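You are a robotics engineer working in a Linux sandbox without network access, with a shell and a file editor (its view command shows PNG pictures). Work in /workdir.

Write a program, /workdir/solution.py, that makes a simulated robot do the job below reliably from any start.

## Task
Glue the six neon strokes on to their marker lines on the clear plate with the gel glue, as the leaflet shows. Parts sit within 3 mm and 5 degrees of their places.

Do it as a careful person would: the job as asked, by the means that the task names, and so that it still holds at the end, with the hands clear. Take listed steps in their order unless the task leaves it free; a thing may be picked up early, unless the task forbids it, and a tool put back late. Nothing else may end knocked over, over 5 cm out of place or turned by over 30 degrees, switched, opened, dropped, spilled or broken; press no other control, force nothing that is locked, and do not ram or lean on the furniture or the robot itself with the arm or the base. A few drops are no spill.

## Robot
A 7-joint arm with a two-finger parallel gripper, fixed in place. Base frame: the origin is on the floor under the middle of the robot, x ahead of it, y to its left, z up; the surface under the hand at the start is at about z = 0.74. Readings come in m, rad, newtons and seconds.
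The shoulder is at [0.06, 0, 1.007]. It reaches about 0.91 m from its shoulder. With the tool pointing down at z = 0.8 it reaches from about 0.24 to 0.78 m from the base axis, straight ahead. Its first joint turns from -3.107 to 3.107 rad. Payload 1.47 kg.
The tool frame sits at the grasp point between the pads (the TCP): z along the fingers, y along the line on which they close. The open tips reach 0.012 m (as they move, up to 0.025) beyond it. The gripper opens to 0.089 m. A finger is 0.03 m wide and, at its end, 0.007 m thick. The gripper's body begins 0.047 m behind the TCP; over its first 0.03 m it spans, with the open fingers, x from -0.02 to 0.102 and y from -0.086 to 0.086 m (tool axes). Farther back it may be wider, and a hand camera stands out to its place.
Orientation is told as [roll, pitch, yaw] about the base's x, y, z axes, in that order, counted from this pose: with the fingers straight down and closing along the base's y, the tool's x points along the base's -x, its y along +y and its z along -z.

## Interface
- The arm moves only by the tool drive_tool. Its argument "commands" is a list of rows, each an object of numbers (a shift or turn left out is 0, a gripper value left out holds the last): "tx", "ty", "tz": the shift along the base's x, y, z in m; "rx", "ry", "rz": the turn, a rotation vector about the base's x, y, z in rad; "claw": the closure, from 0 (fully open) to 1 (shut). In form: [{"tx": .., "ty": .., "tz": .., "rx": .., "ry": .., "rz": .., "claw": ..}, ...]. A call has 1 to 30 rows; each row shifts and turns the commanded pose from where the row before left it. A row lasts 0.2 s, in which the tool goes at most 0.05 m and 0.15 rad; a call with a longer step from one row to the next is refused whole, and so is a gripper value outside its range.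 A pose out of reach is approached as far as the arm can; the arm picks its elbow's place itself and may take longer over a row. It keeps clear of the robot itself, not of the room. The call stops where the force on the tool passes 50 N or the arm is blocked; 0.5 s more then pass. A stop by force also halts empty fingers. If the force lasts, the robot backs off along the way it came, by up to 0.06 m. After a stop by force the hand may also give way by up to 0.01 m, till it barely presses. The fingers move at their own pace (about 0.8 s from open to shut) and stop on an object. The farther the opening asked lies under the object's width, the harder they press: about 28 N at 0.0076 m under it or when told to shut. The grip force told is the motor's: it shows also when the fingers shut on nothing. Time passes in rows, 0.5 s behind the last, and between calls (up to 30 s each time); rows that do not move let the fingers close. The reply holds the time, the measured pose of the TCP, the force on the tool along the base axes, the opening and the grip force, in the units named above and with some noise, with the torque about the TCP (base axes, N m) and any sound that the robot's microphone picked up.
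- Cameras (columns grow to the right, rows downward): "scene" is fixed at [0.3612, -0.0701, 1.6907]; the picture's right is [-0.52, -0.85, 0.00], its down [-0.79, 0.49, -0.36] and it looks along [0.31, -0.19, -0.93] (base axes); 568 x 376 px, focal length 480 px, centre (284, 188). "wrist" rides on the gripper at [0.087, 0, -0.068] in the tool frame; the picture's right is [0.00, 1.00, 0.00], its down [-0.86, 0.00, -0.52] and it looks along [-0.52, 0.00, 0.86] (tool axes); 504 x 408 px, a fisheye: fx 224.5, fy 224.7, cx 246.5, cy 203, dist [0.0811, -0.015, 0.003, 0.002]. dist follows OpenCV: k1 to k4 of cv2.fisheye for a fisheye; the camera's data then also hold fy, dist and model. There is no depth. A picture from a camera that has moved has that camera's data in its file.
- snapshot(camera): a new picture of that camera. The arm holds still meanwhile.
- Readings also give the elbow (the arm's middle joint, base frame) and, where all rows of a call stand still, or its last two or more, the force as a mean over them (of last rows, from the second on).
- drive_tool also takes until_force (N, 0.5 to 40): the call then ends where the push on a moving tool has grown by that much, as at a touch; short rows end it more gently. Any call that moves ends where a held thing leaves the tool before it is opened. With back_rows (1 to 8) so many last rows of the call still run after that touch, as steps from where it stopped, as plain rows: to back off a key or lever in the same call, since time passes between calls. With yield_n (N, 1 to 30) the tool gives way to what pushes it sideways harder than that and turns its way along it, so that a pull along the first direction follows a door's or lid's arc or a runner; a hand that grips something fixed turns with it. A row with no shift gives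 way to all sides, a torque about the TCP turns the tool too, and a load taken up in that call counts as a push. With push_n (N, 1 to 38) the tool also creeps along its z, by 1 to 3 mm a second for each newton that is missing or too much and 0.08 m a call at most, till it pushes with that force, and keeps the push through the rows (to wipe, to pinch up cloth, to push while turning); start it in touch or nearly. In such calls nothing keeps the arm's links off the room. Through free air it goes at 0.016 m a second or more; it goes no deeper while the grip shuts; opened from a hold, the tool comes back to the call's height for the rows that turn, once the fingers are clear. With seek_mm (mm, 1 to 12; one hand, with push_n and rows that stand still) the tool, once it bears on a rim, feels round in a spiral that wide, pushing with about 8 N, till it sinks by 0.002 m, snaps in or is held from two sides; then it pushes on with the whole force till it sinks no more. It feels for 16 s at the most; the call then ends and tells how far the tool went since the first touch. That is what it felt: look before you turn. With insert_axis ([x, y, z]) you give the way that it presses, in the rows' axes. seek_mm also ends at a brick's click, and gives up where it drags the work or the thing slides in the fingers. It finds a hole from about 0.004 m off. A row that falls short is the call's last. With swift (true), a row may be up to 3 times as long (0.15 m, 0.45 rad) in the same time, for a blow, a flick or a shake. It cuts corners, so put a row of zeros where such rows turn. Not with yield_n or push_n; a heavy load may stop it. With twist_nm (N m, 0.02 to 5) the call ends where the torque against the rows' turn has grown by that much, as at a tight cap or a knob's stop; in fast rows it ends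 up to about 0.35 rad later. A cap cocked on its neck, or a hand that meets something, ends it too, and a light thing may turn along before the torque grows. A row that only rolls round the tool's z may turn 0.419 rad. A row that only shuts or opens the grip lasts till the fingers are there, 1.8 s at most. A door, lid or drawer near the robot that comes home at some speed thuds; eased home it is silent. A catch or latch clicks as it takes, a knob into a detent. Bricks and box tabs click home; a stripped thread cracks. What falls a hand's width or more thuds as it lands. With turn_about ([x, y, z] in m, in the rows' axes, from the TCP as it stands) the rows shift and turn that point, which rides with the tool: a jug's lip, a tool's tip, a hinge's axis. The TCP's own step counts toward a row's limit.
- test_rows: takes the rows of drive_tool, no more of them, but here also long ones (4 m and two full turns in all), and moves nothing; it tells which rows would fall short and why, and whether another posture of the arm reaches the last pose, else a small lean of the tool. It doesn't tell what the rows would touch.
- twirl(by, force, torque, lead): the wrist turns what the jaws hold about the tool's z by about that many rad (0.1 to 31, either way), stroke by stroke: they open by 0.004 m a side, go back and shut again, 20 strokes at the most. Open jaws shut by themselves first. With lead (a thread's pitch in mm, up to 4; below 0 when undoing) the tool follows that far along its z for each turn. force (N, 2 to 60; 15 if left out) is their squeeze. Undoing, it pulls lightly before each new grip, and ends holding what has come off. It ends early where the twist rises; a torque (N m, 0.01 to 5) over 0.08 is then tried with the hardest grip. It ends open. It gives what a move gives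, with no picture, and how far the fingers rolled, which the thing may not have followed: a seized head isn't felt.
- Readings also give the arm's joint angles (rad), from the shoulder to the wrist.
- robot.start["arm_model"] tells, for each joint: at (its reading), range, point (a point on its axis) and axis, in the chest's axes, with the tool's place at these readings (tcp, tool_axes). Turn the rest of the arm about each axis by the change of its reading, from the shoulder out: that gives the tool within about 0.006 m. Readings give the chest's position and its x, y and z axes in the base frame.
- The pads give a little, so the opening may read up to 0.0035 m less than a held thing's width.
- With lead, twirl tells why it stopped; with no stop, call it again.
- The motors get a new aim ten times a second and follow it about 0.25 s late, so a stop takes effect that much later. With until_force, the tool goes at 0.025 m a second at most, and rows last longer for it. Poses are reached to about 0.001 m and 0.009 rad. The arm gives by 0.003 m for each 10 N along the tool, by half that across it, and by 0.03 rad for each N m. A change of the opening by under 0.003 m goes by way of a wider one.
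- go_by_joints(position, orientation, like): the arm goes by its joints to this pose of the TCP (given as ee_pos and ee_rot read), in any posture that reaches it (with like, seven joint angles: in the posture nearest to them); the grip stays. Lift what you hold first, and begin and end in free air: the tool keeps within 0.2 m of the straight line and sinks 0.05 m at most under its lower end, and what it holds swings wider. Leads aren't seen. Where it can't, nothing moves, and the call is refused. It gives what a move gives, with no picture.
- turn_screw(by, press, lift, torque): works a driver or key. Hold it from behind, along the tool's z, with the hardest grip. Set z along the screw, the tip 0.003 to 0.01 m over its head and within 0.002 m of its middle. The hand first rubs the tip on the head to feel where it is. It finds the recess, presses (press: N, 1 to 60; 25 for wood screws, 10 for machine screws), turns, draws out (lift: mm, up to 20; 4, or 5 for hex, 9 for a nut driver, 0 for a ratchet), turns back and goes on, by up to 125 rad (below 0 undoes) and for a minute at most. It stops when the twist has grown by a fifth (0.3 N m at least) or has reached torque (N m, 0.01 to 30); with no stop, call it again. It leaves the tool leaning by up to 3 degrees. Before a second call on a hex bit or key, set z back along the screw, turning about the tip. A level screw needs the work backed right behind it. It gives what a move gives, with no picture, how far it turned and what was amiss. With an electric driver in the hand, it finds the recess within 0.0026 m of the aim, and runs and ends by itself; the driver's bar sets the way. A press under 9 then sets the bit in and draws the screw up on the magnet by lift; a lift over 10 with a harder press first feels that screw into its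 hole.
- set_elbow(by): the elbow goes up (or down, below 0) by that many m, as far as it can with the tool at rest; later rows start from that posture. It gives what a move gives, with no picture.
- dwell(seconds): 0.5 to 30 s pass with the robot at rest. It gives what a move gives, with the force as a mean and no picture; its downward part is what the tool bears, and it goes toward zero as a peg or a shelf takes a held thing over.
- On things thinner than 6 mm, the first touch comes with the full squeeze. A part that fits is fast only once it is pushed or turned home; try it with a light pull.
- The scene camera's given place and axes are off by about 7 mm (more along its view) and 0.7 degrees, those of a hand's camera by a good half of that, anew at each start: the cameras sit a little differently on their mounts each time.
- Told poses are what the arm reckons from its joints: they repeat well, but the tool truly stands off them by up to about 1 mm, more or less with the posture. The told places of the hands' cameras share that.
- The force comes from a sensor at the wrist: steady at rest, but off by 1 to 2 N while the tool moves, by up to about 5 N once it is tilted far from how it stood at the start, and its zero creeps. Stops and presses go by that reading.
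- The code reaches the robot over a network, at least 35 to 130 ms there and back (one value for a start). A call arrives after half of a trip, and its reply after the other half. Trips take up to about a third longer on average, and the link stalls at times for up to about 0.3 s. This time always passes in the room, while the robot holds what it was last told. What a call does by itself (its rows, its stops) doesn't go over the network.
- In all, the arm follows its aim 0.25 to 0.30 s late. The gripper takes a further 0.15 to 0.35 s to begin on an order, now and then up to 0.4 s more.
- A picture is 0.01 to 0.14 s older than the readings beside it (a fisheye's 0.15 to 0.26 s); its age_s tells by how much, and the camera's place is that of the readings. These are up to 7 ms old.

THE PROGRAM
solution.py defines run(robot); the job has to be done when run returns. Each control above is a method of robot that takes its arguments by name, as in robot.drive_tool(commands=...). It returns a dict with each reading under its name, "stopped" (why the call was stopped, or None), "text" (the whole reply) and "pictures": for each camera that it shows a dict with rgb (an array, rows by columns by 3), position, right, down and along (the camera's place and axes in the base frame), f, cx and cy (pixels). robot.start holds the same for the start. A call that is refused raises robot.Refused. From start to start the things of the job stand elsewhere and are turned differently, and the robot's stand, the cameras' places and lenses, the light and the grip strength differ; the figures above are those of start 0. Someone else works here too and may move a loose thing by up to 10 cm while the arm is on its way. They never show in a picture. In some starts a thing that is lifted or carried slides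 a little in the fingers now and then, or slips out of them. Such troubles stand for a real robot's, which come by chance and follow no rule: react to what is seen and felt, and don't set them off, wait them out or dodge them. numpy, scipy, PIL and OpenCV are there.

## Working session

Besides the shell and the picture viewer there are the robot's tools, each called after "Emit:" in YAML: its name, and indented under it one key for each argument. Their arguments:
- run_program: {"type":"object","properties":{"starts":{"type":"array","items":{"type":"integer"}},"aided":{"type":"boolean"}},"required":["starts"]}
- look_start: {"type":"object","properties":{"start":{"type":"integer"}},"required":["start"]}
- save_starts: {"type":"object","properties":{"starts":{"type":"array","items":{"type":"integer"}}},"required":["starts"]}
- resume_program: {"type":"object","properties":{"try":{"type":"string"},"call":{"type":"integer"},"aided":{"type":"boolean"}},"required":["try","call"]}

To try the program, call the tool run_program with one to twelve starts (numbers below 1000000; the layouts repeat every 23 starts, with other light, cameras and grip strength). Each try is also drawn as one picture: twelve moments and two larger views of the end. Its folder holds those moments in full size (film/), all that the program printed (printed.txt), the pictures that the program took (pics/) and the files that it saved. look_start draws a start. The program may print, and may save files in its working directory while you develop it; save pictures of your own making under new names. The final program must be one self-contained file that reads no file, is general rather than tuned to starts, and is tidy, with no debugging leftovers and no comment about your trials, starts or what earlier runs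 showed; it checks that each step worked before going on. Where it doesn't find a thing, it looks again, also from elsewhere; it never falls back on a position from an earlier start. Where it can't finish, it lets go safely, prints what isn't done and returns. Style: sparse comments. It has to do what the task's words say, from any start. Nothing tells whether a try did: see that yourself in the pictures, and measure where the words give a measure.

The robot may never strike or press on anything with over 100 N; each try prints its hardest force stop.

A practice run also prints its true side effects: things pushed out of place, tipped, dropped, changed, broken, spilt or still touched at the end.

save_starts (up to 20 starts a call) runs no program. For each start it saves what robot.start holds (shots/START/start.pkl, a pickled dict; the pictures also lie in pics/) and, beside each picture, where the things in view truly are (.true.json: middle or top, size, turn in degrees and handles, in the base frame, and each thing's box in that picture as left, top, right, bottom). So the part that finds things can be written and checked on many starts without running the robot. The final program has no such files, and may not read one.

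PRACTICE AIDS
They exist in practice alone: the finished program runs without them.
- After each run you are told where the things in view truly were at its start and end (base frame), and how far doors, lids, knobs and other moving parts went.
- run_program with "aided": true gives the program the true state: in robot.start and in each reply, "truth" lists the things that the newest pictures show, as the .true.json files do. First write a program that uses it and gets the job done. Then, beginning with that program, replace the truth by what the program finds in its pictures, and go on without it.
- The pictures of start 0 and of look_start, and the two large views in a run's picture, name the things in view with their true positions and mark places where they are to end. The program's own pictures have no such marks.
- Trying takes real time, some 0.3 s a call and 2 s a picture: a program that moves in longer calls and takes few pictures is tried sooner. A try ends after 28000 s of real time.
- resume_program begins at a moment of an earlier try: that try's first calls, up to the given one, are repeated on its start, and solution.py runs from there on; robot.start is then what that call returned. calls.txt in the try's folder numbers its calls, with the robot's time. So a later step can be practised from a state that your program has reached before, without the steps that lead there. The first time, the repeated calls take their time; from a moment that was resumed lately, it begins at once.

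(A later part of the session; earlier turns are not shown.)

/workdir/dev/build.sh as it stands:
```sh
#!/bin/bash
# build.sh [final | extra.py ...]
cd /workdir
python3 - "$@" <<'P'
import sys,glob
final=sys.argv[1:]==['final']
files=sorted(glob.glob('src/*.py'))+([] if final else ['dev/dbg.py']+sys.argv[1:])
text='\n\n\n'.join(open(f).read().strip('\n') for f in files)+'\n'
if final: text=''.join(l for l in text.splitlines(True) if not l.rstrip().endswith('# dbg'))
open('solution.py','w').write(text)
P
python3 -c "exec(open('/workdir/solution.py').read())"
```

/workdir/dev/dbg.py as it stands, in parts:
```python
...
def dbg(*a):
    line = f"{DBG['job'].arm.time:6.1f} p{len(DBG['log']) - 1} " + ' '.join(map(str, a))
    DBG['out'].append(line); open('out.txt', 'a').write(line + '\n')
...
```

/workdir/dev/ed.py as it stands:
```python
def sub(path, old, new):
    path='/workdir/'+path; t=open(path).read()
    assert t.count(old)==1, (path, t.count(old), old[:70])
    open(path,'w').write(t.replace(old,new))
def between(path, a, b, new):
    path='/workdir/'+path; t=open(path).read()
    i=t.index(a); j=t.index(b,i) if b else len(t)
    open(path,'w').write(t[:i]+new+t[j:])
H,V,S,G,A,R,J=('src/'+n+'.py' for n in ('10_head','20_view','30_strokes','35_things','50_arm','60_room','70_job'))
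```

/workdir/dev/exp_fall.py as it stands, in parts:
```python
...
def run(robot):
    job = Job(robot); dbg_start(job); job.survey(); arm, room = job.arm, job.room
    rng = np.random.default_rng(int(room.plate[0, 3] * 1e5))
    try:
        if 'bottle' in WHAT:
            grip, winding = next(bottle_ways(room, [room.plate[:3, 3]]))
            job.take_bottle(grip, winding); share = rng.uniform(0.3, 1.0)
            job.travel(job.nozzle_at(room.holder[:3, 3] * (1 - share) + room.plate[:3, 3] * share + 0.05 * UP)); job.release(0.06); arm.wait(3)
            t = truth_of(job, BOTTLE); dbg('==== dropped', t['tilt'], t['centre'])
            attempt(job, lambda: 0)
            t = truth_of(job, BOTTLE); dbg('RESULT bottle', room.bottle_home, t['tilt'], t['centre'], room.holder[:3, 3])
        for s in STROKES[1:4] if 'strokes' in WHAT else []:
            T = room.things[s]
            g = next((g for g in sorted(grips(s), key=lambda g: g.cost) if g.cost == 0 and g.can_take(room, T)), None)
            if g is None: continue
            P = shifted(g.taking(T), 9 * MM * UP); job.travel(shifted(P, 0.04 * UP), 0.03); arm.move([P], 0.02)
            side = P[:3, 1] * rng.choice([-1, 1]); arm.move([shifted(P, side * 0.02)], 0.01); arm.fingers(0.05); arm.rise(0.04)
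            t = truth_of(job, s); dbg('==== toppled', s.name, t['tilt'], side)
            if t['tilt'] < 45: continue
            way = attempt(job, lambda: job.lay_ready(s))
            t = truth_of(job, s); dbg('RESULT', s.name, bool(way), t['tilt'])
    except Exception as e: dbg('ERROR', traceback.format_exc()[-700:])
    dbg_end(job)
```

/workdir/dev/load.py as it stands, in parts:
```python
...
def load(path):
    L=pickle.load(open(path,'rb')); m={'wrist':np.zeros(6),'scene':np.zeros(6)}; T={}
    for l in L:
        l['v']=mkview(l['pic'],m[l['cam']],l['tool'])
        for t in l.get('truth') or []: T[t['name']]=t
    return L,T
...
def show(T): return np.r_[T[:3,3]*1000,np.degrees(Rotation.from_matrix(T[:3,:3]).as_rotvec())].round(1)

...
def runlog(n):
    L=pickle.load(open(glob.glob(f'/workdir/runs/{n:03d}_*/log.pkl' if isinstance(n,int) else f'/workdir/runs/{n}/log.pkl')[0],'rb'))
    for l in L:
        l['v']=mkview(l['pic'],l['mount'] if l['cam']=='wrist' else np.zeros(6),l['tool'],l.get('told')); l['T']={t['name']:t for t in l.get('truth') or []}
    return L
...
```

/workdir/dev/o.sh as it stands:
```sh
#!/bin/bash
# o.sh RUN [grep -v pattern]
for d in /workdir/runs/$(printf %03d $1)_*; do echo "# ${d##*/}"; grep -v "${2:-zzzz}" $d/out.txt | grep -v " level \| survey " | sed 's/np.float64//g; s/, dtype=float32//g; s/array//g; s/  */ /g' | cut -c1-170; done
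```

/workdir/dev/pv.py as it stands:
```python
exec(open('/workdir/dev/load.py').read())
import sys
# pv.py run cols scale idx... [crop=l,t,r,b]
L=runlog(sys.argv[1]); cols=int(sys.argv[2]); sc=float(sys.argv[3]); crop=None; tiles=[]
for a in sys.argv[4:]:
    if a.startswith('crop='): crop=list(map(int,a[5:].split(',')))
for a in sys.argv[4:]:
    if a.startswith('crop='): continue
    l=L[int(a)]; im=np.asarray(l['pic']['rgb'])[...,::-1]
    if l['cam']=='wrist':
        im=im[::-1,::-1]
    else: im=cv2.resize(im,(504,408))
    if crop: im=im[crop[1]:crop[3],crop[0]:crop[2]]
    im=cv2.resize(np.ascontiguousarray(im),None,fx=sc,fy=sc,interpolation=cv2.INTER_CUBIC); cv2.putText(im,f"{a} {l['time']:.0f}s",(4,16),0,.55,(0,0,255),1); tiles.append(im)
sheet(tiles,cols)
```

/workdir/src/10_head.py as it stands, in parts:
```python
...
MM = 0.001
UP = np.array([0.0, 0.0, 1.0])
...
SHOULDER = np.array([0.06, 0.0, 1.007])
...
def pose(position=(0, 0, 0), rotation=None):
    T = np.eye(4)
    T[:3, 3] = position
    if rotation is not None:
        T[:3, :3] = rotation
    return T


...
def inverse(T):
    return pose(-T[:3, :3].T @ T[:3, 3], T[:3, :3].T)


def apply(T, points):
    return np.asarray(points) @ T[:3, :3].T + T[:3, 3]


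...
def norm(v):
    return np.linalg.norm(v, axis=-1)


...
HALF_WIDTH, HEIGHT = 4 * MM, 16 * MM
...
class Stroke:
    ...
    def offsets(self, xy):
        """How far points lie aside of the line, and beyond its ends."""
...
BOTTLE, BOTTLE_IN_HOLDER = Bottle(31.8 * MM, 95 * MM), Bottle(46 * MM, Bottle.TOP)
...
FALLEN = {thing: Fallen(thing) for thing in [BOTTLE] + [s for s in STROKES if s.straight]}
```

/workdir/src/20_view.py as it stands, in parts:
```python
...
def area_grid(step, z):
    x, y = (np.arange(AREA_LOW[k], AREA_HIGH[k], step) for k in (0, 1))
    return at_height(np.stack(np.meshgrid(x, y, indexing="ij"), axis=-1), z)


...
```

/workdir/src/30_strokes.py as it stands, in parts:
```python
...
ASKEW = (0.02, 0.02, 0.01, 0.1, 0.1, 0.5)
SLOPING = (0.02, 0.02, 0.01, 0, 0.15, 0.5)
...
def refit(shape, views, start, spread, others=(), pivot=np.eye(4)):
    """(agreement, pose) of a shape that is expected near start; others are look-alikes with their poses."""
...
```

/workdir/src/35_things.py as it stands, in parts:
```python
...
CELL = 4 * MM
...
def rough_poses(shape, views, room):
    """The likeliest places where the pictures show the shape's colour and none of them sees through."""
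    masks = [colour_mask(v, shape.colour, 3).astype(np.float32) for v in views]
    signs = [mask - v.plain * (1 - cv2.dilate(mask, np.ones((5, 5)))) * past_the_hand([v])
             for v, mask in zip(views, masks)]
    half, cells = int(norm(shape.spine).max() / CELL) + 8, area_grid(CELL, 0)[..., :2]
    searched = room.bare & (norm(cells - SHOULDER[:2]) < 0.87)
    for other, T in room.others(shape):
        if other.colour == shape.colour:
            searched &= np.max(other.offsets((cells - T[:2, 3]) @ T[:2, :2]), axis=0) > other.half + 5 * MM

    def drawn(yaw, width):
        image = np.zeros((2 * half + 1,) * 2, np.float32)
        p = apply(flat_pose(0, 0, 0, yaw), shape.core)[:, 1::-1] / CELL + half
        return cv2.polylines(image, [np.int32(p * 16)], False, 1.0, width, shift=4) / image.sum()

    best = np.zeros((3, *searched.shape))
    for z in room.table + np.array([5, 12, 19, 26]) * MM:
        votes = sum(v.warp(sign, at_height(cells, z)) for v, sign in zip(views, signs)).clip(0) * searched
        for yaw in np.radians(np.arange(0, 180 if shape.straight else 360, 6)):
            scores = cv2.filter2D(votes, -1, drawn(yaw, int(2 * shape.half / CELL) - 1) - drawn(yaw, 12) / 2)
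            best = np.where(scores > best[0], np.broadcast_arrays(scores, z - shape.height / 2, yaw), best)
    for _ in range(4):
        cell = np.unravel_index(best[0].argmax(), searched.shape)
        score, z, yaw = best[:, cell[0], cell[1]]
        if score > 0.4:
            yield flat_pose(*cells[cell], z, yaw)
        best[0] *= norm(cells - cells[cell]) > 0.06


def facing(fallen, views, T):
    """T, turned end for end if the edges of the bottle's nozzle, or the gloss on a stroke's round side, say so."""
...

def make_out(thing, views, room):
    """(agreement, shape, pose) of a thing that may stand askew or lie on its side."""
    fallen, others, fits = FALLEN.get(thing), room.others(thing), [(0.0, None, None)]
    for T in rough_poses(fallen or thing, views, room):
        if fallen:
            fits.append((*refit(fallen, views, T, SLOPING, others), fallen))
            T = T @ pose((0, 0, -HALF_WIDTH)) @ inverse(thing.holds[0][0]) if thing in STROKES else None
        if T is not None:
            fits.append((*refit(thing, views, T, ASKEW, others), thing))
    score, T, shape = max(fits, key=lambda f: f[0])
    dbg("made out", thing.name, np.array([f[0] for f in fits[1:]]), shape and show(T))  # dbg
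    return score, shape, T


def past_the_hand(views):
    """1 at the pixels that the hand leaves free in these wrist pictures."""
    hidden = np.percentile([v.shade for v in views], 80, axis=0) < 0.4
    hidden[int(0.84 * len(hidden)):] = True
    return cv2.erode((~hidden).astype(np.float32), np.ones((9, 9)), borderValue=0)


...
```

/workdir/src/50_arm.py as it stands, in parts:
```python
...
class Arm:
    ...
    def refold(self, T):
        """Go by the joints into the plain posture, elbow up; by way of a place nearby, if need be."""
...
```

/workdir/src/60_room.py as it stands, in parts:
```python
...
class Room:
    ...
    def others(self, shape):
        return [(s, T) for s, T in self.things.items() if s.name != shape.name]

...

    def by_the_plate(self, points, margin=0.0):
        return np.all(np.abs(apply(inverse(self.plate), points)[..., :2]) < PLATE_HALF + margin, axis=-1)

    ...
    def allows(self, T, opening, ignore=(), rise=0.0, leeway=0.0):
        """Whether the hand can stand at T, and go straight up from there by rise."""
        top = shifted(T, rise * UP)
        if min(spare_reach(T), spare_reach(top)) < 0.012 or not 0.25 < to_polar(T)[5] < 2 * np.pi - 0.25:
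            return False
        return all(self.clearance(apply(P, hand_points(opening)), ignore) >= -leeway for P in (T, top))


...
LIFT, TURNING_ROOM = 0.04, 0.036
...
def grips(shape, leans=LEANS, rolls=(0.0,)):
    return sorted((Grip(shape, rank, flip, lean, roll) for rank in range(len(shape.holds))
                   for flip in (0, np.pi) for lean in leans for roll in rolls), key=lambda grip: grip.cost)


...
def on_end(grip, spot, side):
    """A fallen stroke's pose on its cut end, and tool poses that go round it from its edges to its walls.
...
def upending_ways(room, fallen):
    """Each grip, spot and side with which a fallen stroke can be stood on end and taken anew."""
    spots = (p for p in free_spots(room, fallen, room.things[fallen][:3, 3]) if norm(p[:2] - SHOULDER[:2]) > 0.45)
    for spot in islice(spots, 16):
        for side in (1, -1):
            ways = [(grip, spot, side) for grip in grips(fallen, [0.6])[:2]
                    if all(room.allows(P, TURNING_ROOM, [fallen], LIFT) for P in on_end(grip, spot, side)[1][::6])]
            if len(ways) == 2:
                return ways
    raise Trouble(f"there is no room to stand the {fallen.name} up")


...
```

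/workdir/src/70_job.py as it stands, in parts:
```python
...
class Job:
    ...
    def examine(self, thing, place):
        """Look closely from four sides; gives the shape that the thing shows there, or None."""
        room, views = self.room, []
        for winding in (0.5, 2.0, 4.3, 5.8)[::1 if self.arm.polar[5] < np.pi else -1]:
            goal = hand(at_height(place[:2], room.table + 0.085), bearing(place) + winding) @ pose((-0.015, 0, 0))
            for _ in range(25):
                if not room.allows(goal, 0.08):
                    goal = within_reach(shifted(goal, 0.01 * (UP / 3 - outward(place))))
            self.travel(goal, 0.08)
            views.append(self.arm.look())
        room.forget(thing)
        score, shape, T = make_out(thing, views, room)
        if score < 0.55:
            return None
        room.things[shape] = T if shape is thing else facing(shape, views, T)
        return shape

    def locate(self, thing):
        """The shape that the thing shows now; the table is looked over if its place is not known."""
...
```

```bash
cd /workdir; dev/o.sh 28 " took "
```

```text
# 028_start10
 57.6 p9 ==== toppled long blue stroke 90 [-0.83 -0.55 -0. ]
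 60.4 p10 over long blue stroke 0.0 [-0.2 1.9 0. ] err [10. 6.8 3.8] -0 tilt 90 cost 0.0
 82.1 p15 made out long blue stroke [0.99 0.95 0.61 0.6 0.55 0.56 0.01 0.01] [383.2 -94.5 738.5 -0. 0. 123.8]
 99.2 p19 made out long blue stroke [0.99 0.06 0.59 0.03 0.55 0.02 0. 0. ] [383.1 -94.4 740.3 -0. 0. 123.7]
 99.2 p19 facing [([0.21, 0.11, 0.07, 0.1 ]), ([0.01, 0. , 0.02, 0.01])]
 108.9 p20 over long blue stroke 0.99 [-0.7 -0.7 0. ] err [ 0. -0.5 0.3] tilt 90 cost 1.5
 125.4 p21 down [-0.6 -0. -0.1 0. 0.4 0.2] [0.5, -4.2, 2.7]
 126.7 p21 on end [-1.045, 0.122, -0.255, 2.644, 2.129, 0.756, -2.738]
 130.1 p22 round [-1.215, 0.829, -0.251, 1.484, 0.709, 1.737, -2.716]
 141.8 p23 down [ 0.4 -0.5 -0.4 -0. 0.2 0. ] [1.0, -1.4, 0.6]
 146.3 p24 over long blue stroke 0.99 [ 0.6 -0.8 0.3] err [-0.6 0.3 -0.2] 0 tilt 0 cost 0.0
 146.3 p24 RESULT long blue stroke True 0
 153.1 p24 ==== toppled short green stroke 90 [-0.79 0.62 -0. ]
 160.2 p25 over short green stroke 0.0 [ 1. -2.2 -0.6] err [ 7.8 -10.3 3.8] -1 tilt 90 cost 0.0
 174.3 p30 made out short green stroke [0.98 0.92 0. 0. 0.04 0.08] [ 382. -326.7 737.7 -0.2 0.5 51.8]
 189.7 p34 made out short green stroke [0.98 0.08 0. 0. 0. 0. ] [ 381.7 -326.4 740.2 -0.1 0.2 51.3]
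 189.7 p34 facing [([0.31, 0.1 , 0.09, 0.1 ]), ([0.01, 0. , 0.01, 0.01])]
 189.7 p34 TROUBLE there is no room to stand the short green stroke up
 191.8 p36 TROUBLE there is no room to stand the short green stroke up
 193.0 p38 TROUBLE there is no room to stand the short green stroke up
 194.1 p40 TROUBLE there is no room to stand the short green stroke up
 194.1 p42 RESULT short green stroke False 90
 203.6 p42 ==== toppled long green stroke 90 [-0.19 -0.98 0. ]
 206.0 p43 over long green stroke 0.0 [0. 0. 0.] err [-15.6 -51. 3.8] 3 tilt 90 cost 0.0
 223.2 p48 made out long green stroke [0.95 0.66 0.29 0.22] [ 547.8 -465.3 739. 0.2 -0. 165.3]
 238.9 p52 made out long green stroke [0.98 0.04 0.35 0.02 0. 0. 0.3 0.02] [ 547.7 -464.3 740.3 0.1 -0. 165.4]
 238.9 p52 facing [([ 0.01, 0.07, 0.02, -0. ]), ([0.1 , 0.02, 0.25, 0.2 ])]
 251.7 p53 over long green stroke 0.99 [-0.6 0.4 0.1] err [-0.9 -0.7 0.3] tilt 90 cost 1.5
 271.5 p54 down [-0.4 0.4 -0.4 -0.2 0.3 0.3] [-0.7, -3.7, 3.6]
 272.8 p54 on end [-0.848, 0.379, -0.082, 2.358, 2.162, 0.723, -2.721]
 276.2 p55 round [-1.004, 1.175, -0.103, 0.918, 0.695, 1.847, -2.527]
 287.5 p56 down [ 0.1 -0.9 -0.7 -0.2 0.1 0.2] [0.3, -1.4, -0.3]
 292.3 p57 over long green stroke 0.99 [ 0.1 -1.2 0.4] err [-0.2 0.1 -0.2] 0 tilt 0 cost 0.0
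 292.3 p57 RESULT long green stroke True 0
# 028_start2
 51.3 p9 ==== toppled long blue stroke 90 [0.99 0.17 0. ]
 53.4 p10 over long blue stroke 0.0 [0. 0. 0.] err [-67.1 -21.9 3.2] -10 tilt 90 cost 0.0
 74.2 p15 made out long blue stroke [0.97 0.78 0.61 0.61 0.62 0.62 0. 0. ] [529.6 47.7 739.7 0.1 -0.1 110.2]
 92.0 p19 made out long blue stroke [0.99 0.03 0.59 0.02 0.57 0.01 0.67 0. ] [529.6 48. 740.6 0. -0. 110.1]
 92.0 p19 facing [([0.2 , 0.08, 0.04, 0.18]), ([ 0. , 0. , 0.01, -0. ])]
 102.5 p20 over long blue stroke 0.99 [-0.1 -0. -0.1] err [-0.3 -0. 0.6] tilt 90 cost 1.5
 120.6 p21 down [-1. -0.6 -0.6 -0.2 -0. -0.1] [0.8, 0.0, 0.4]
 121.9 p21 on end [-2.255, -0.236, 2.087, 2.656, 2.129, 0.888, -2.625]
 125.3 p22 round [-2.889, -0.993, 2.356, 1.449, 1.016, 1.963, -2.887]
 138.4 p23 down [-1. 0.2 0.6 -0.1 -0.1 0.3] [-0.6, 0.8, 4.1]
 142.6 p24 over long blue stroke 0.99 [-2. 0. 0.5] err [-0.9 0.5 -0.8] -0 tilt 0 cost 0.0
 142.6 p24 RESULT long blue stroke True 0
 154.5 p24 ==== toppled short green stroke 90 [-0.75 0.66 0. ]
 157.0 p25 over short green stroke 0.0 [-2.1 -1.4 1.8] err [ 9.9 -7. 3.2] 1 tilt 90 cost 0.0
 170.6 p30 made out short green stroke [0.88 0.88 0.87 0.72] [ 715.9 -248. 734.3 -11.8 15.1 52.4]
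 183.4 p33 cannot follow [-3.037, -1.405, 1.691, 0.887, 1.368, 1.585, -1.578]
 191.1 p34 made out short green stroke [0. 0. 0. 0.] None
 212.2 p39 made out short green stroke [0. 0. 0.98 0.86] [ 455.7 -393.1 740.3 0.1 -0.1 49.7]
 227.5 p43 made out short green stroke [0.99 0.09 0. 0. 0. 0. ] [ 455.7 -393.2 739.7 -0.4 0.8 49.2]
 227.5 p43 facing [([0.25, 0.08, 0.05, 0.09]), ([-0. , 0. , 0.02, 0. ])]
 227.5 p43 TROUBLE there is no room to stand the short green stroke up
 229.6 p45 TROUBLE there is no room to stand the short green stroke up
 230.6 p47 TROUBLE there is no room to stand the short green stroke up
 231.7 p49 TROUBLE there is no room to stand the short green stroke up
 231.7 p51 RESULT short green stroke False 90
 239.4 p51 ==== toppled long green stroke 90 [ 0.97 -0.24 0. ]
 247.3 p52 over long green stroke 0.03 [-4.4 8.3 -0.1] err [-0. 3.8 3.2] 0 tilt 90 cost 0.0
 261.9 p57 made out long green stroke [0.94 0.94 0.89 0.13 0.37 0.21 0.07 0.3 ] [ 720.3 -225.7 740.7 -18.8 -15.8 75.8]
 278.9 p61 made out long green stroke [0.99 0.06 0.33 0.03 0.29 0.02] [ 720.9 -225.8 739.5 0.2 -0.3 76. ]
 278.9 p61 facing [([ 0.09, -0. , 0.01, 0.09]), ([ 0.03, 0.07, 0.08, -0.01])]
 289.0 p62 over long green stroke 0.99 [-0.1 -0.3 0.3] err [-0.8 -0. -0.5] tilt 90 cost 0.0
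 307.8 p63 down [-0.2 0.7 0.8 0.1 -0.2 0.3] [-1.4, 0.6, 3.8]
 325.0 p67 made out long green stroke [0.99 0.05 0.27 0.02 0.3 0.02] [599.2 33.2 739.8 -0.2 0.2 90.3]
 325.0 p67 facing [([0.2 , 0.05, 0.05, 0.2 ]), ([ 0. , 0.01, 0.01, -0. ])]
 329.6 p68 over long green stroke 0.99 [-0.7 0.1 -0. ] err [-0.9 -0.5 -0.2] tilt 90 cost 1.5
 346.4 p69 down [-0.4 0.2 0.4 0.1 -0.1 0.3] [0.7, -0.2, 0.2]
 347.6 p69 on end [0.974, 0.759, -1.101, 2.429, 2.297, 1.178, -2.36]
 351.0 p70 round [0.122, 1.354, -0.944, 0.887, 1.377, 2.149, -2.69]
 363.9 p71 down [-0.1 -0.1 -0.3 -0.1 -0.2 0.6] [-2.1, 0.6, 3.6]
 368.3 p72 over long green stroke 0.99 [ 0.5 -0.2 0.6] err [-0.3 -1. -0.8] -0 tilt 0 cost 0.0
 368.3 p72 RESULT long green stroke True 0
# 028_start5
 58.0 p9 ==== toppled long blue stroke 90 [ 0.05 1. -0. ]
 60.8 p10 over long blue stroke 0.0 [0. 0. 0.] err [-30.9 -51.4 4.1] -0 tilt 90 cost 0.0
 79.0 p15 made out long blue stroke [0.97 0.05 0.67 0.02 0.54 0.04 0. 0. ] [400.3 -31.4 739.7 -0. -0.4 -3.4]
 97.4 p19 made out long blue stroke [0.99 0.04 0.57 0.02 0.58 0.02 0. 0. ] [401.1 -30.9 740.5 -0. 0. -3.2]
 97.4 p19 facing [([0.02, 0.02, 0.1 , 0.14]), ([0.22, 0.24, 0.12, 0.13])]
 105.2 p20 over long blue stroke 0.99 [-0.9 0.8 -0.2] err [ 1. -0.7 0.5] tilt 90 cost 1.5
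 112.5 p20 TROUBLE the arm did not get there (stopped in row 7: the held thing left the tool; the commanded pose is now the measured one)
 134.5 p27 made out long blue stroke [0.99 0.81 0.57 0.28 0. 0. 0. 0. ] [403.2 -8.6 737.5 -0.3 0. 173.1]
 152.4 p31 made out long blue stroke [0.99 0.04 0.59 0.01 0.57 0.02 0. 0. ] [402.6 -9.4 740.3 0. -0. 173.1]
 152.4 p31 facing [([0.1 , 0.12, 0. , 0.02]), ([0.1 , 0.12, 0.21, 0.2 ])]
 160.2 p32 over long blue stroke 0.99 [0.6 0.8 0.1] err [0.2 0.4 0.3] tilt 90 cost 1.5
 178.0 p33 down [ 0.5 0.1 0. -0.3 -0.1 0.1] [0.8, -0.1, -0.2]
 179.3 p33 on end [-0.508, 0.841, 0.344, 1.508, 0.377, 1.578, -2.501]
 182.7 p34 round [-0.653, 0.147, 0.504, 2.623, 2.129, 0.667, -2.787]
 196.9 p35 down [-0.4 -0.7 -0.4 0.1 0. 0.2] [0.9, 0.1, -0.5]
 201.5 p36 over long blue stroke 0.99 [-0.4 -0.6 0.2] err [ 0.5 -0.7 0.1] 0 tilt 0 cost 0.0
 201.5 p36 RESULT long blue stroke True 0
 209.4 p36 ==== toppled short green stroke 90 [-0.43 -0.9 0. ]
 212.3 p37 over short green stroke 0.0 [ 1.7 0.8 -0.3] err [ 4. 10.8 4.1] 0 tilt 90 cost 0.0
 229.9 p42 made out short green stroke [0.98 0.22 0. 0. 0.07 0.04] [ 420.7 -188.1 739.5 -0.4 0.1 154.4]
 246.7 p46 made out short green stroke [0.98 0.1 0. 0. 0. 0. ] [ 420.9 -188.1 740.5 -0.7 0.2 154.5]
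 246.7 p46 facing [([0.18, 0.16, 0.11, 0.11]), ([ 0.01, -0. , 0.02, 0.02])]
 246.7 p46 TROUBLE there is no room to stand the short green stroke up
 249.1 p48 TROUBLE there is no room to stand the short green stroke up
 250.3 p50 TROUBLE there is no room to stand the short green stroke up
 251.5 p52 TROUBLE there is no room to stand the short green stroke up
 251.5 p54 RESULT short green stroke False 90
```

```bash
cd /workdir; grep survey runs/028_start2/out.txt; cat > dev/t46.py <<'E'
exec(open('/workdir/dev/load.py').read())
L=runlog('028_start2')
for k in (10,25,26,30,31,35,40): print(k,{n[:9]:show(T)[[0,1,5]].tolist() for n,T in L[k]['strokes'].items() if 'green' in n})
E
python3 dev/t46.py; python3 dev/pv.py runs/028_start2 3 0.8 26 29 30
```

```text
  40.0 p9 survey [ 569.6 -179.1  746.2    0.     0.   -89.9] found 6 leaflets [[753.6, -191.1, 1.0], [749.6, 252.9, -8.0]] mount [ 3.86  0.28  0.18 -5.52 -0.26 -3.98]
10 {'short gre': [463.0, -402.2, -40.3], 'long gree': [711.6, -222.3, -104.0]}
25 {'short gre': [464.4, -400.7, 138.7], 'long gree': [714.6, -221.5, 76.2]}
26 {'long gree': [714.6, -221.5, 76.2]}
30 {'long gree': [714.6, -221.5, 76.2]}
31 {'long gree': [715.6, -220.2, 76.3]}
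35 {'long gree': [715.6, -220.2, 76.3]}
40 {'long gree': [712.9, -224.5, -103.8]}Traceback (most recent call last):
  File "/workdir/dev/pv.py", line 4, in <module>
    L=runlog(sys.argv[1]); cols=int(sys.argv[2]); sc=float(sys.argv[3]); crop=None; tiles=[]
  File "<string>", line 47, in runlog
IndexError: list index out of range
```

```bash
cd /workdir; python3 - <<'E'
exec(open('/workdir/dev/ed.py').read())
between(G,'''    half, cells = int(norm(shape.spine)''','''    def drawn(''','''    half, cells = int(norm(shape.spine).max() / CELL) + 8, area_grid(CELL, 0)[..., :2]
    searched = room.bare & (norm(cells - SHOULDER[:2]) < 0.87) & ~room.on_look_alike(shape, cells)

''')
sub(G,'''    score, T, shape = max(fits, key=lambda f: f[0])
''','''    score, T, shape = max((f for f in fits if not f[0] or room.on_look_alike(thing, apply(f[1], f[2].core)).mean() < 0.5),
                          key=lambda f: f[0])
''')
between(G,'def make_out(','def past_the_hand(','''def make_out(thing, views, room):
    """(agreement, shape, pose) of a thing that may stand askew or lie on its side."""
    fallen, best = FALLEN.get(thing), (0.0, None, None)
    for rough in rough_poses(fallen or thing, views, room):
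        guesses = [(fallen, rough, SLOPING)] if fallen else [(thing, rough, ASKEW)]
        if fallen and thing is not BOTTLE:
            guesses.append((thing, rough @ pose(-HALF_WIDTH * UP) @ inverse(thing.holds[0][0]), ASKEW))
        for shape, start, spread in guesses:
            score, T = refit(shape, views, start, spread, room.others(thing))
            if score > best[0] and room.on_look_alike(thing, apply(T, shape.core)).mean() < 0.5:
                best = score, shape, T
    dbg("made out", thing.name, round(best[0], 2), type(best[1]).__name__, best[1] and show(best[2]))  # dbg
    return best


''')
sub(R,'''    def by_the_plate(self''','''    def on_look_alike(self, shape, points):
        """Which points, seen from above, lie on another thing of the shape's colour."""
        hit = np.zeros(points.shape[:-1], bool)
        for other, T in self.others(shape):
            if other.colour == shape.colour:
                hit |= np.max(other.offsets((points[..., :2] - T[:2, 3]) @ T[:2, :2]), axis=0) < other.half + 5 * MM
        return hit

    def by_the_plate(self''')
sub(R,'''            ways = [(grip, spot, side) for grip in grips(fallen, [0.6])[:2]
                    if all(room.allows(P, TURNING_ROOM, [fallen], LIFT) for P in on_end(grip, spot, side)[1][::6])]
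            if len(ways) == 2:
                return ways
''','''            ways = [(grip, spot, side) for grip in grips(fallen, [0.6])
                    if all(room.allows(P, TURNING_ROOM, [fallen], LIFT) for P in on_end(grip, spot, side)[1][::6])]
            if len(ways) > 1:
                return ways[:2]
''')
sub(J,'''        room.things[shape] = T if shape is thing else facing(shape, views, T)
''','''        room.things[shape] = T if shape is thing else facing(shape, views, T)
        if self.arm.contorted:
            self.refold(self.arm.polar)
''')
E
sed -i 's/for s in STROKES\[1:4\] if/for s in STROKES[2:3] if/' dev/exp_fall.py; echo "WHAT='strokes bottle'" > dev/w_both.py
dev/build.sh dev/exp_fall.py dev/w_both.py
```

```text
(no output)
```

Emit:
run_program:
  starts: [10,5,2,12,6,7]
  aided: true

```text
start 10: the program ran to its end; ended at 284 s after 200 calls; force stops 0; side effects: none; picture: runs/029_start10/film.png
truly, at the start (base frame, m): blue neon vee middle [0.494, 0.079, 0.748], turned 55.0 degrees; long blue neon stroke middle [0.392, -0.088, 0.748], turned -56.0 degrees; short green neon stroke middle [0.391, -0.333, 0.748], turned -38.0 degrees; long green neon stroke middle [0.533, -0.513, 0.748], turned -11.0 degrees; orange neon curl middle [0.64, 0.051, 0.748], turned -131.0 degrees; pink neon hook middle [0.581, -0.388, 0.748], turned 47.0 degrees; new module middle [0.52, 0.275, 0.749], turned -84.0 degrees; scrap tray middle [0.645, 0.235, 0.752], turned -90.0 degrees
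truly, at the end (base frame, m): blue neon vee middle [0.494, 0.079, 0.748], turned 55.0 degrees; long blue neon stroke middle [0.392, -0.088, 0.748], turned -56.0 degrees; short green neon stroke middle [0.401, -0.31, 0.748], turned 90.0 degrees; long green neon stroke middle [0.533, -0.513, 0.748], turned -11.0 degrees; orange neon curl middle [0.64, 0.051, 0.748], turned -131.0 degrees; pink neon hook middle [0.581, -0.388, 0.748], turned 47.0 degrees; marked clear plate middle [0.57, -0.18, 0.745], turned -90.0 degrees; gel glue bottle middle [0.685, -0.376, 0.8], turned 13.0 degrees; cocktail sign leaflet middle [0.825, -0.191, 0.873], turned -87.0 degrees

start 5: the program ran to its end; ended at 298 s after 202 calls; force stops 0; side effects: none; picture: runs/029_start5/film.png
truly, at the start (base frame, m): blue neon vee middle [0.626, 0.016, 0.748], turned 84.0 degrees; long blue neon stroke middle [0.37, -0.082, 0.748], turned -3.0 degrees; short green neon stroke middle [0.425, -0.178, 0.748], turned -116.0 degrees; long green neon stroke middle [0.708, -0.503, 0.748], turned -8.0 degrees; orange neon curl middle [0.701, 0.046, 0.748], turned -98.0 degrees; pink neon hook middle [0.416, -0.393, 0.748], turned 85.0 degrees; new module middle [0.57, 0.275, 0.749], turned -84.0 degrees; arrow sign board middle [0.62, 0.465, 0.763], turned -90.0 degrees; scrap tray middle [0.695, 0.235, 0.752], turned -90.0 degrees
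truly, at the end (base frame, m): blue neon vee middle [0.626, 0.016, 0.748], turned 84.0 degrees; long blue neon stroke middle [0.37, -0.082, 0.748], turned -3.0 degrees; short green neon stroke middle [0.452, -0.24, 0.748], turned -89.0 degrees; long green neon stroke middle [0.708, -0.503, 0.748], turned -8.0 degrees; orange neon curl middle [0.701, 0.046, 0.748], turned -98.0 degrees; pink neon hook middle [0.416, -0.393, 0.748], turned 85.0 degrees; marked clear plate middle [0.62, -0.18, 0.745], turned -90.0 degrees; gel glue bottle middle [0.735, -0.376, 0.8], turned 69.0 degrees; cocktail sign leaflet middle [0.893, -0.289, 0.873], turned -95.0 degrees

start 2: the program ran to its end; ended at 282 s after 197 calls; force stops 0; side effects: none; picture: runs/029_start2/film.png
truly, at the start (base frame, m): blue neon vee middle [0.683, 0.091, 0.748], turned 148.0 degrees; long blue neon stroke middle [0.464, 0.025, 0.748], turned -80.0 degrees; short green neon stroke middle [0.465, -0.401, 0.748], turned -41.0 degrees; long green neon stroke middle [0.713, -0.223, 0.748], turned 76.0 degrees; orange neon curl middle [0.705, -0.02, 0.748], turned 92.0 degrees; pink neon hook middle [0.608, -0.427, 0.748], turned 27.0 degrees; marked clear plate middle [0.57, -0.18, 0.745], turned -90.0 degrees; gel glue bottle middle [0.685, -0.375, 0.8], turned -90.0 degrees
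truly, at the end (base frame, m): blue neon vee middle [0.683, 0.091, 0.748], turned 148.0 degrees; long blue neon stroke middle [0.464, 0.025, 0.748], turned -80.0 degrees; short green neon stroke middle [0.52, -0.355, 0.748], turned 120.0 degrees; long green neon stroke middle [0.713, -0.223, 0.748], turned 76.0 degrees; orange neon curl middle [0.705, -0.02, 0.748], turned 92.0 degrees; pink neon hook middle [0.608, -0.427, 0.748], turned 27.0 degrees; gel glue bottle middle [0.685, -0.375, 0.8], turned 175.0 degrees; marked clear plate middle [0.57, -0.18, 0.745], turned -90.0 degrees; cocktail sign leaflet middle [0.86, -0.204, 0.873], turned -88.0 degrees; green neon reel middle [0.845, -0.625, 0.758], turned -84.0 degrees

start 12: the program ran to its end; ended at 280 s after 205 calls; force stops 0; side effects: none; picture: runs/029_start12/film.png
truly, at the start (base frame, m): blue neon vee middle [0.683, 0.136, 0.748], turned 75.0 degrees; long blue neon stroke middle [0.461, -0.125, 0.748], turned -56.0 degrees; short green neon stroke middle [0.463, -0.198, 0.748], turned -91.0 degrees; long green neon stroke middle [0.682, -0.431, 0.748], turned -176.0 degrees; orange neon curl middle [0.497, 0.078, 0.748], turned 51.0 degrees; pink neon hook middle [0.591, -0.409, 0.748], turned -142.0 degrees; marked clear plate middle [0.67, -0.13, 0.745], turned -90.0 degrees; new module middle [0.62, 0.325, 0.749], turned -84.0 degrees
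truly, at the end (base frame, m): blue neon vee middle [0.683, 0.136, 0.748], turned 75.0 degrees; long blue neon stroke middle [0.461, -0.125, 0.748], turned -56.0 degrees; short green neon stroke middle [0.491, -0.252, 0.748], turned 90.0 degrees; long green neon stroke middle [0.682, -0.431, 0.748], turned -176.0 degrees; orange neon curl middle [0.497, 0.078, 0.748], turned 51.0 degrees; pink neon hook middle [0.591, -0.409, 0.748], turned -142.0 degrees; marked clear plate middle [0.67, -0.13, 0.745], turned -90.0 degrees; gel glue bottle middle [0.785, -0.325, 0.8], turned -142.0 degrees

start 6: the program ran to its end; ended at 277 s after 200 calls; force stops 0; side effects: none; picture: runs/029_start6/film.png
truly, at the start (base frame, m): blue neon vee middle [0.601, 0.115, 0.748], turned 159.0 degrees; long blue neon stroke middle [0.341, 0.055, 0.748], turned 152.0 degrees; short green neon stroke middle [0.405, -0.174, 0.748], turned 122.0 degrees; long green neon stroke middle [0.69, -0.403, 0.748], turned -24.0 degrees; orange neon curl middle [0.404, 0.194, 0.748], turned -62.0 degrees; pink neon hook middle [0.421, -0.258, 0.748], turned -96.0 degrees; gel glue bottle middle [0.685, -0.275, 0.8], turned -90.0 degrees; marked clear plate middle [0.57, -0.08, 0.745], turned -90.0 degrees
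truly, at the end (base frame, m): blue neon vee middle [0.601, 0.115, 0.748], turned 159.0 degrees; long blue neon stroke middle [0.341, 0.055, 0.748], turned 152.0 degrees; short green neon stroke middle [0.541, -0.247, 0.748], turned 120.0 degrees; long green neon stroke middle [0.69, -0.403, 0.748], turned -24.0 degrees; orange neon curl middle [0.404, 0.194, 0.748], turned -62.0 degrees; pink neon hook middle [0.421, -0.258, 0.748], turned -96.0 degrees; gel glue bottle middle [0.685, -0.276, 0.8], turned -178.0 degrees; marked clear plate middle [0.57, -0.08, 0.745], turned -90.0 degrees; cocktail sign leaflet middle [0.843, -0.07, 0.873], turned -96.0 degrees; green neon reel middle [0.845, -0.525, 0.758], turned -84.0 degrees

start 7: the program ran to its end; ended at 278 s after 206 calls; force stops 0; side effects: none; picture: runs/029_start7/film.png
truly, at the start (base frame, m): blue neon vee middle [0.645, 0.041, 0.748], turned 128.0 degrees; long blue neon stroke middle [0.46, -0.025, 0.748], turned 33.0 degrees; short green neon stroke middle [0.576, -0.073, 0.748], turned -49.0 degrees; long green neon stroke middle [0.512, -0.513, 0.748], turned -102.0 degrees; orange neon curl middle [0.416, 0.061, 0.748], turned -95.0 degrees; pink neon hook middle [0.387, -0.198, 0.748], turned 9.0 degrees; new module middle [0.52, 0.225, 0.749], turned -84.0 degrees; arrow sign board middle [0.57, 0.415, 0.763], turned -90.0 degrees; scrap tray middle [0.645, 0.185, 0.752], turned -90.0 degrees; grey hood middle [0.585, 0.605, 0.754], turned -86.0 degrees
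truly, at the end (base frame, m): blue neon vee middle [0.645, 0.041, 0.748], turned 128.0 degrees; long blue neon stroke middle [0.46, -0.025, 0.748], turned 33.0 degrees; short green neon stroke middle [0.598, -0.056, 0.748], turned -90.0 degrees; long green neon stroke middle [0.512, -0.513, 0.748], turned -102.0 degrees; orange neon curl middle [0.416, 0.061, 0.748], turned -95.0 degrees; pink neon hook middle [0.387, -0.198, 0.748], turned 9.0 degrees; marked clear plate middle [0.57, -0.23, 0.745], turned -90.0 degrees; scrap tray middle [0.645, 0.185, 0.752], turned -90.0 degrees; cocktail sign leaflet middle [0.844, -0.164, 0.873], turned -88.0 degrees; new module middle [0.52, 0.225, 0.749], turned -84.0 degrees; gel glue bottle middle [0.685, -0.425, 0.8], turned -8.0 degrees
```

```bash
cd /workdir; dev/o.sh 29 " took \| facing \| gripped \| holder "
```

```text
# 029_start10
 63.9 p11 hold glue bottle 0.94 [-0. 0. 0.1 0.1 -0. -0. ] 0.0259 old err [ 0.4 -0.3 -0.2] tilt 0 new err [ 0.4 -0.3 -0.1] tilt 0
 71.2 p11 ==== dropped 97 [0.598, -0.29, 0.759]
 85.0 p16 made out glue bottle 0.75 Fallen [ 600.1 -302.6 745.3 12.4 -10. 108.7]
 101.2 p20 made out glue bottle 0.88 Fallen [ 601.4 -303.6 744. 6.7 -4.9 104.4]
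 114.7 p21 over glue bottle 0.97 [-0.6 0. -0.2] err [ 0.1 -0.4 -0.5] tilt 97 cost 0.0
 123.2 p21 pull 0.73 0.0255
 125.1 p21 pull 0.31 0.0255
 141.3 p22 down [-0.2 0.1 0.5 -0.1 0.2 0.1] [0.3, -0.3, 1.1]
 156.9 p26 made out glue bottle 0.92 Fallen [ 488.3 -390.7 740.1 0.7 -0.7 90.3]
 167.5 p27 over glue bottle 1.0 [-0.8 0.1 -0.4] err [-0.6 0. -0.4] tilt 90 cost 2.62
 180.6 p28 hold glue bottle 0.81 [-0.1 -0.4 0.8 -0.2 0. -0. ] 0.0255 old err [0.7 0.1 0. ] tilt 1 new err [ 0.5 -0.1 0.8] tilt 1
 184.3 p28 returned [ 0.6 -0.7 1. ] [-0.1, -3.4, 3.4]
 186.9 p28 RESULT bottle True 0 [0.685, -0.376, 0.8] [ 0.69 -0.38 0.75]
 195.5 p28 ==== toppled short green stroke 90 [-0.79 0.62 0. ]
 198.2 p29 over short green stroke 0.0 [-1.1 0. -0.4] err [ 9.3 -8.6 3.8] -0 tilt 90 cost 0.0
 212.3 p34 made out short green stroke 0.98 Fallen [ 381.8 -326.4 738.8 -0.2 0.4 51.7]
 227.9 p38 made out short green stroke 0.98 Fallen [ 382. -326.3 740.4 -0.3 0.5 51.4]
 242.7 p39 over short green stroke 0.99 [-1.5 0.2 0.5] err [-1.1 -1.4 0.4] tilt 90 cost 2.25
 260.7 p40 down [-1.8 -0.3 0.2 -0. 0.1 -0.2] [-0.8, -4.2, 3.7]
 262.2 p40 on end [-0.703, 0.258, -0.286, 2.615, 2.189, 0.841, -2.81]
 265.6 p41 round [-0.871, 0.902, -0.281, 1.468, 0.738, 1.7, -2.758]
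 278.9 p42 down [-0.1 1.1 -0.1 0.1 -0. -0.1] [0.6, 3.0, 1.1]
 283.5 p43 over short green stroke 0.98 [-0.2 0.9 0.1] err [-0.2 0.2 -0.2] 0 tilt 0 cost 0.0
 283.5 p43 RESULT short green stroke True 0
# 029_start12
 63.2 p11 hold glue bottle 0.91 [-0. 0.1 1.1 0.2 -0. -0. ] 0.0257 old err [ 0.2 -0.4 -0.1] tilt 0 new err [ 0.2 -0.4 1. ] tilt 0
 70.3 p11 ==== dropped 90 [0.69, -0.148, 0.76]
 83.2 p16 made out glue bottle 0.76 Fallen [ 692.6 -133.1 747.9 -1.8 2.3 82.2]
 99.2 p20 made out glue bottle 0.91 Fallen [ 692.3 -132. 747.6 0.2 -0.2 84.5]
 108.7 p21 over glue bottle 0.93 [ 0.5 0.5 -0.5] err [ 1.1 -0.5 0.3] tilt 90 cost 0.0
 117.7 p21 pull 0.03 0.0261
 119.5 p21 pull -0.2 0.0261
 130.2 p22 down [ 0.6 -0.3 0.5 0.2 0.2 -0.2] [0.4, -0.7, 1.0]
 145.6 p26 made out glue bottle 0.91 Fallen [ 595.7 -313.1 740.3 0.5 -0.5 90.3]
 156.8 p27 over glue bottle 1.0 [-0.1 -0. -0.2] err [ 0.8 -0. -0.2] tilt 90 cost 2.62
 168.8 p28 hold glue bottle 0.78 [-0.1 0.1 1.2 -0.1 0. -0. ] 0.0257 old err [0.5 0.2 0.8] tilt 1 new err [0.4 0.4 2. ] tilt 1
 173.9 p28 returned [0.2 0.1 0.5] [0.4, -0.2, 1.2]
 176.3 p28 RESULT bottle True 0 [0.785, -0.325, 0.8] [ 0.79 -0.33 0.75]
 183.1 p28 ==== toppled short green stroke 90 [0.03 1. 0. ]
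 189.9 p29 over short green stroke 0.0 [-2. -3.2 0.9] err [ 1.7 -13.2 4.2] 0 tilt 90 cost 0.0
 206.4 p34 made out short green stroke 0.98 Fallen [ 463.5 -187. 738.6 0. -0.6 -1. ]
 221.3 p38 made out short green stroke 0.97 Fallen [ 463.5 -187.3 740.2 -0. 0.3 -1.1]
 237.6 p39 over short green stroke 0.97 [ 0.2 -0.6 0.6] err [ 0.7 -0.9 0.2] tilt 90 cost 2.25
 256.6 p40 down [ 0.1 -0.3 -0.1 -0. -0.2 0.1] [-0.2, 0.1, 1.2]
 258.0 p40 on end [-0.716, 0.251, -0.066, 2.606, 2.189, 0.792, -2.848]
 262.9 p41 round [-0.787, 0.874, -0.108, 1.489, 0.639, 1.634, -2.704]
 275.9 p42 down [ 0.2 0.5 0.4 -0.1 0.1 0.3] [-0.5, 0.3, 1.9]
 279.9 p43 over short green stroke 0.99 [ 0. 0.8 -0.4] err [ 1.3 -0.7 0.2] -0 tilt 0 cost 0.0
 279.9 p43 RESULT short green stroke True 0
# 029_start2
 60.2 p11 hold glue bottle 0.92 [-0. 0. -0.3 0. 0. 0. ] 0.026 old err [ 0.6 1. -1.4] tilt 0 new err [ 0.6 1. -1.7] tilt 0
 67.2 p11 ==== dropped 90 [0.645, -0.323, 0.753]
 80.7 p16 made out glue bottle 0.58 Fallen [ 632.5 -336.6 741.9 -3.8 7.6 52.3]
 97.8 p20 made out glue bottle 0.9 Fallen [ 636.5 -335.8 740.2 0.2 -0.3 58.3]
 113.7 p21 over glue bottle 0.94 [-0.9 0.4 0.4] err [-1.1 0.1 -0. ] tilt 90 cost 0.9
 134.7 p22 down [ 0.6 0.7 1.8 -0.1 -0.4 -0.3] [-1.6, 1.6, 7.6]
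 150.7 p26 made out glue bottle 0.87 Fallen [ 380.1 -208.7 740.2 0.6 -0.6 89.7]
 156.5 p27 over glue bottle 1.0 [-0.3 0.5 -0.2] err [-0.5 1.5 -0.3] tilt 90 cost 2.62
 169.3 p28 hold glue bottle 0.86 [-0.1 0.1 0.7 -0.3 -0. 0. ] 0.0257 old err [ 0.1 1.6 -0.2] tilt 1 new err [0.1 2. 0.5] tilt 1
 173.7 p28 returned [ 0.4 -0.2 0.9] [-0.2, 0.7, 1.5]
 176.2 p28 RESULT bottle True 0 [0.685, -0.375, 0.8] [ 0.69 -0.37 0.75]
 190.4 p28 ==== toppled short green stroke 90 [-0.76 0.65 -0. ]
 197.5 p29 over short green stroke 0.0 [ 1.1 -0. 0.4] err [ 8.4 -7.7 3.2] 1 tilt 90 cost 0.0
 211.1 p34 made out short green stroke 0.98 Fallen [ 456. -393.5 737.4 0.2 -0.1 49.6]
 226.1 p38 made out short green stroke 0.99 Fallen [ 456.3 -392.7 739.6 -0. -0.1 49.3]
 242.0 p39 over short green stroke 0.99 [-1.8 0.5 0.6] err [-2.2 0.3 -0.4] tilt 90 cost 2.25
 259.6 p40 down [-1.5 0. -0.4 0.1 -0.1 0.1] [0.1, 0.5, 0.9]
 260.9 p40 on end [-0.731, 0.412, -0.195, 2.353, 2.185, 0.761, -2.707]
 264.4 p41 round [-0.955, 1.194, -0.197, 0.918, 0.764, 1.854, -2.56]
 277.5 p42 down [ 0.1 0.4 -0.3 -0.1 0.1 0.3] [-0.1, -0.6, 1.2]
 281.6 p43 over short green stroke 0.99 [-0. 0.8 -0.6] err [-0.4 0.8 -0.8] -0 tilt 0 cost 0.0
 281.6 p43 RESULT short green stroke True 0
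# 029_start5
 64.6 p11 hold glue bottle 0.87 [ 0. -0.2 -0.2 -0.1 -0. 0. ] 0.0255 old err [ 0.1 -0.4 0.1] tilt 0 new err [ 0.1 -0.5 -0.1] tilt 0
 72.1 p11 ==== dropped 98 [0.634, -0.284, 0.759]
 86.5 p16 made out glue bottle 0.77 Fallen [ 637.5 -297.4 743.8 11.9 -9.5 106.5]
 103.0 p20 made out glue bottle 0.87 Fallen [ 637.5 -297.4 744.6 6.9 -5.6 102.9]
 117.8 p21 over glue bottle 0.97 [-0.5 -0.1 -0.2] err [ 0.6 -0.2 0.3] tilt 98 cost 0.0
 127.8 p21 pull 0.19 0.0255
 129.8 p21 pull 0.09 0.0255
 146.9 p22 down [ 0.6 0.8 0.1 -0.1 0. -0.2] [0.1, 0.1, 2.1]
 163.1 p26 made out glue bottle 0.89 Fallen [ 561.4 -365. 740.5 0.1 -0.1 90. ]
 174.1 p27 over glue bottle 1.0 [-0.5 0.1 0. ] err [0.5 0.6 0.2] tilt 90 cost 2.62
 186.7 p28 hold glue bottle 0.95 [-0.1 -0.3 0.9 -0.1 0. 0. ] 0.0255 old err [-2.2 -0.2 1.4] tilt 3 new err [-2.2 -0.3 2.4] tilt 3
 190.7 p28 returned [ 0.1 -0.6 14.3] [-0.1, 0.8, 0.4]
 196.0 p28 sought [-1. -0.9 1.2] stopped in row 3: it sank and bears again, or is held from two sides; the commanded pose is now the measured one
 198.5 p28 RESULT bottle True 0 [0.735, -0.376, 0.8] [ 0.73 -0.37 0.75]
 210.8 p28 ==== toppled short green stroke 90 [-0.43 -0.9 0. ]
 213.5 p29 over short green stroke 0.0 [ 1.6 -5.7 -0.4] err [9.8 9.1 4.1] 0 tilt 90 cost 0.0
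 230.9 p34 made out short green stroke 0.98 Fallen [ 421. -188.8 739.1 -2.6 0.6 154. ]
 247.4 p38 made out short green stroke 0.99 Fallen [ 420.7 -188.4 740.1 -0.5 0.1 154.4]
 259.3 p39 over short green stroke 0.99 [ 0. -0.7 0.4] err [-0.1 0.3 0.1] tilt 90 cost 2.25
 274.6 p40 down [-0.4 -0. 0.1 0.2 -0. 0.2] [-0.5, 0.7, 0.5]
 275.8 p40 on end [-0.44, 0.269, -0.356, 2.616, 2.208, 0.857, -2.812]
 280.1 p41 round [-0.646, 0.902, -0.33, 1.478, 0.771, 1.71, -2.784]
 292.8 p42 down [ 0. 0.4 -0.1 0. -0.2 0.5] [-0.3, -0.1, 1.0]
 297.6 p43 over short green stroke 0.98 [0.2 1.5 0.2] err [ 1.4 -0.9 0.1] -1 tilt 0 cost 0.0
 297.6 p43 RESULT short green stroke True 0
# 029_start6
 59.0 p11 hold glue bottle 0.93 [ 0. -0.2 -0.8 -0.1 0. 0. ] 0.0255 old err [0.1 0.3 0.3] tilt 0 new err [ 0.1 0.3 -0.6] tilt 0
 66.8 p11 ==== dropped 90 [0.576, -0.063, 0.76]
 81.1 p16 made out glue bottle 0.69 Fallen [573.5 -47. 748.1 -1.1 0.8 96.8]
 97.5 p20 made out glue bottle 0.89 Fallen [574. -46.9 747.5 -0.7 0.6 96.8]
 106.2 p21 over glue bottle 0.96 [-0.9 -0.4 0.2] err [-0.6 1.4 0.5] tilt 90 cost 0.0
 115.0 p21 pull 0.39 0.0255
 117.0 p21 pull 0.35 0.0255
 130.7 p22 down [-0.5 -0.2 0.9 -0.1 -0.3 0.1] [-0.4, 0.0, 2.4]
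 148.1 p26 made out glue bottle 0.91 Fallen [467.3 101.7 740.3 0.6 -0.6 90.3]
 152.6 p27 over glue bottle 1.0 [-0.7 0.6 0. ] err [-0.1 0.3 -0.2] tilt 90 cost 2.62
 166.8 p28 hold glue bottle 0.84 [-0.1 0. 1.3 -0.1 0. 0. ] 0.0255 old err [-0.8 0.5 0.2] tilt 1 new err [-0.9 0.7 1.5] tilt 1
 171.5 p28 returned [-0.4 -0.9 1.4] [3.1, 1.5, 1.2]
 174.2 p28 RESULT bottle True 0 [0.685, -0.276, 0.8] [ 0.69 -0.27 0.75]
 188.5 p28 ==== toppled short green stroke 90 [ 0.53 -0.85 0. ]
 191.2 p29 over short green stroke 0.0 [-1.2 5.4 -1.6] err [-2.1 14. 4.3] -2 tilt 90 cost 0.0
 210.4 p34 made out short green stroke 0.98 Fallen [ 410.1 -182.7 738.1 0.3 -1.2 32.3]
 226.4 p38 made out short green stroke 0.99 Fallen [ 409.8 -182.1 740.7 0.1 -0.2 31.9]
 235.8 p39 over short green stroke 0.98 [-1.3 0.8 0. ] err [0.3 0.9 0.7] tilt 90 cost 2.25
 252.8 p40 down [-0.6 0.4 0.1 -0.4 -0.1 0.1] [2.7, 1.4, 1.0]
 254.1 p40 on end [-0.675, 0.407, 0.01, 2.34, 2.162, 0.7, -2.751]
 257.5 p41 round [-0.768, 1.19, -0.033, 0.911, 0.635, 1.819, -2.508]
 272.4 p42 down [-0. -0.1 -1.1 -0.1 0.2 0.2] [-1.0, 0.2, 0.6]
 276.9 p43 over short green stroke 0.98 [-0.8 1.4 -0.2] err [0.1 1.4 0.3] -0 tilt 0 cost 0.0
 276.9 p43 RESULT short green stroke True 0
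# 029_start7
 64.3 p11 hold glue bottle 0.93 [-0. -0.2 0.1 -0.4 0. 0. ] 0.026 old err [-0.1 0.4 -0.3] tilt 0 new err [-0.1 0.6 -0.2] tilt 0
 71.2 p11 ==== dropped 98 [0.595, -0.336, 0.759]
 84.4 p16 made out glue bottle 0.77 Fallen [ 594.3 -349.8 743.5 6.8 -8.4 86.4]
 99.8 p20 made out glue bottle 0.86 Fallen [ 594. -349.1 743.6 6.1 -7.5 84.7]
 113.5 p21 over glue bottle 0.95 [ 0.3 -0.3 0.1] err [ 0.4 0.9 -0.4] tilt 98 cost 0.0
 122.2 p21 pull 0.75 0.0256
 124.1 p21 pull 0.46 0.0256
 142.0 p22 down [ 0.1 0.4 -0.1 0.1 -0.1 0.1] [0.2, -0.3, 1.0]
 157.9 p26 made out glue bottle 0.9 Fallen [ 454.6 -424.8 740.2 0.6 -0.6 90.5]
 169.3 p27 over glue bottle 1.0 [-0.7 0.3 -0.2] err [-0. 0.9 -0.3] tilt 90 cost 2.62
 182.2 p28 hold glue bottle 0.85 [-0.1 0.1 0.6 -0.2 0. 0. ] 0.0256 old err [-0.2 0.2 0.4] tilt 1 new err [-0.2 0.5 1. ] tilt 1
 187.2 p28 returned [ 0.6 -0.3 1.2] [0.5, -0.6, 1.1]
 189.9 p28 RESULT bottle True 0 [0.685, -0.425, 0.8] [ 0.69 -0.42 0.75]
 198.0 p28 ==== toppled short green stroke 90 [ 0.66 -0.75 -0. ]
 199.9 p29 over short green stroke 0.0 [ 2.9 -1.6 -0.1] err [-6.4 10.4 3.7] -0 tilt 90 cost 0.0
 213.1 p34 made out short green stroke 0.89 Fallen [582.7 -80.7 737.8 1.6 -4. 42.1]
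 229.5 p38 made out short green stroke 0.99 Fallen [581.9 -80.4 739.6 -0.1 0.4 40.6]
 240.3 p39 over short green stroke 0.92 [0.1 0.4 0.8] err [ 0.1 0.3 -0.4] tilt 90 cost 2.25
 256.2 p40 down [-0.8 -0.4 -0.4 0.1 0.2 0.1] [0.4, -0.9, 0.4]
 257.4 p40 on end [-0.309, 0.407, 0.017, 2.344, 2.178, 0.702, -2.759]
 260.8 p41 round [-0.403, 1.182, -0.024, 0.93, 0.634, 1.805, -2.505]
 274.0 p42 down [ 0.5 -0. 1.3 -0.3 0. 0.3] [-2.0, -0.3, 5.6]
 278.3 p43 over short green stroke 0.99 [0.6 0.7 0.3] err [-0.2 -0.2 -0.3] 0 tilt 0 cost 0.0
 278.3 p43 RESULT short green stroke True 0
```

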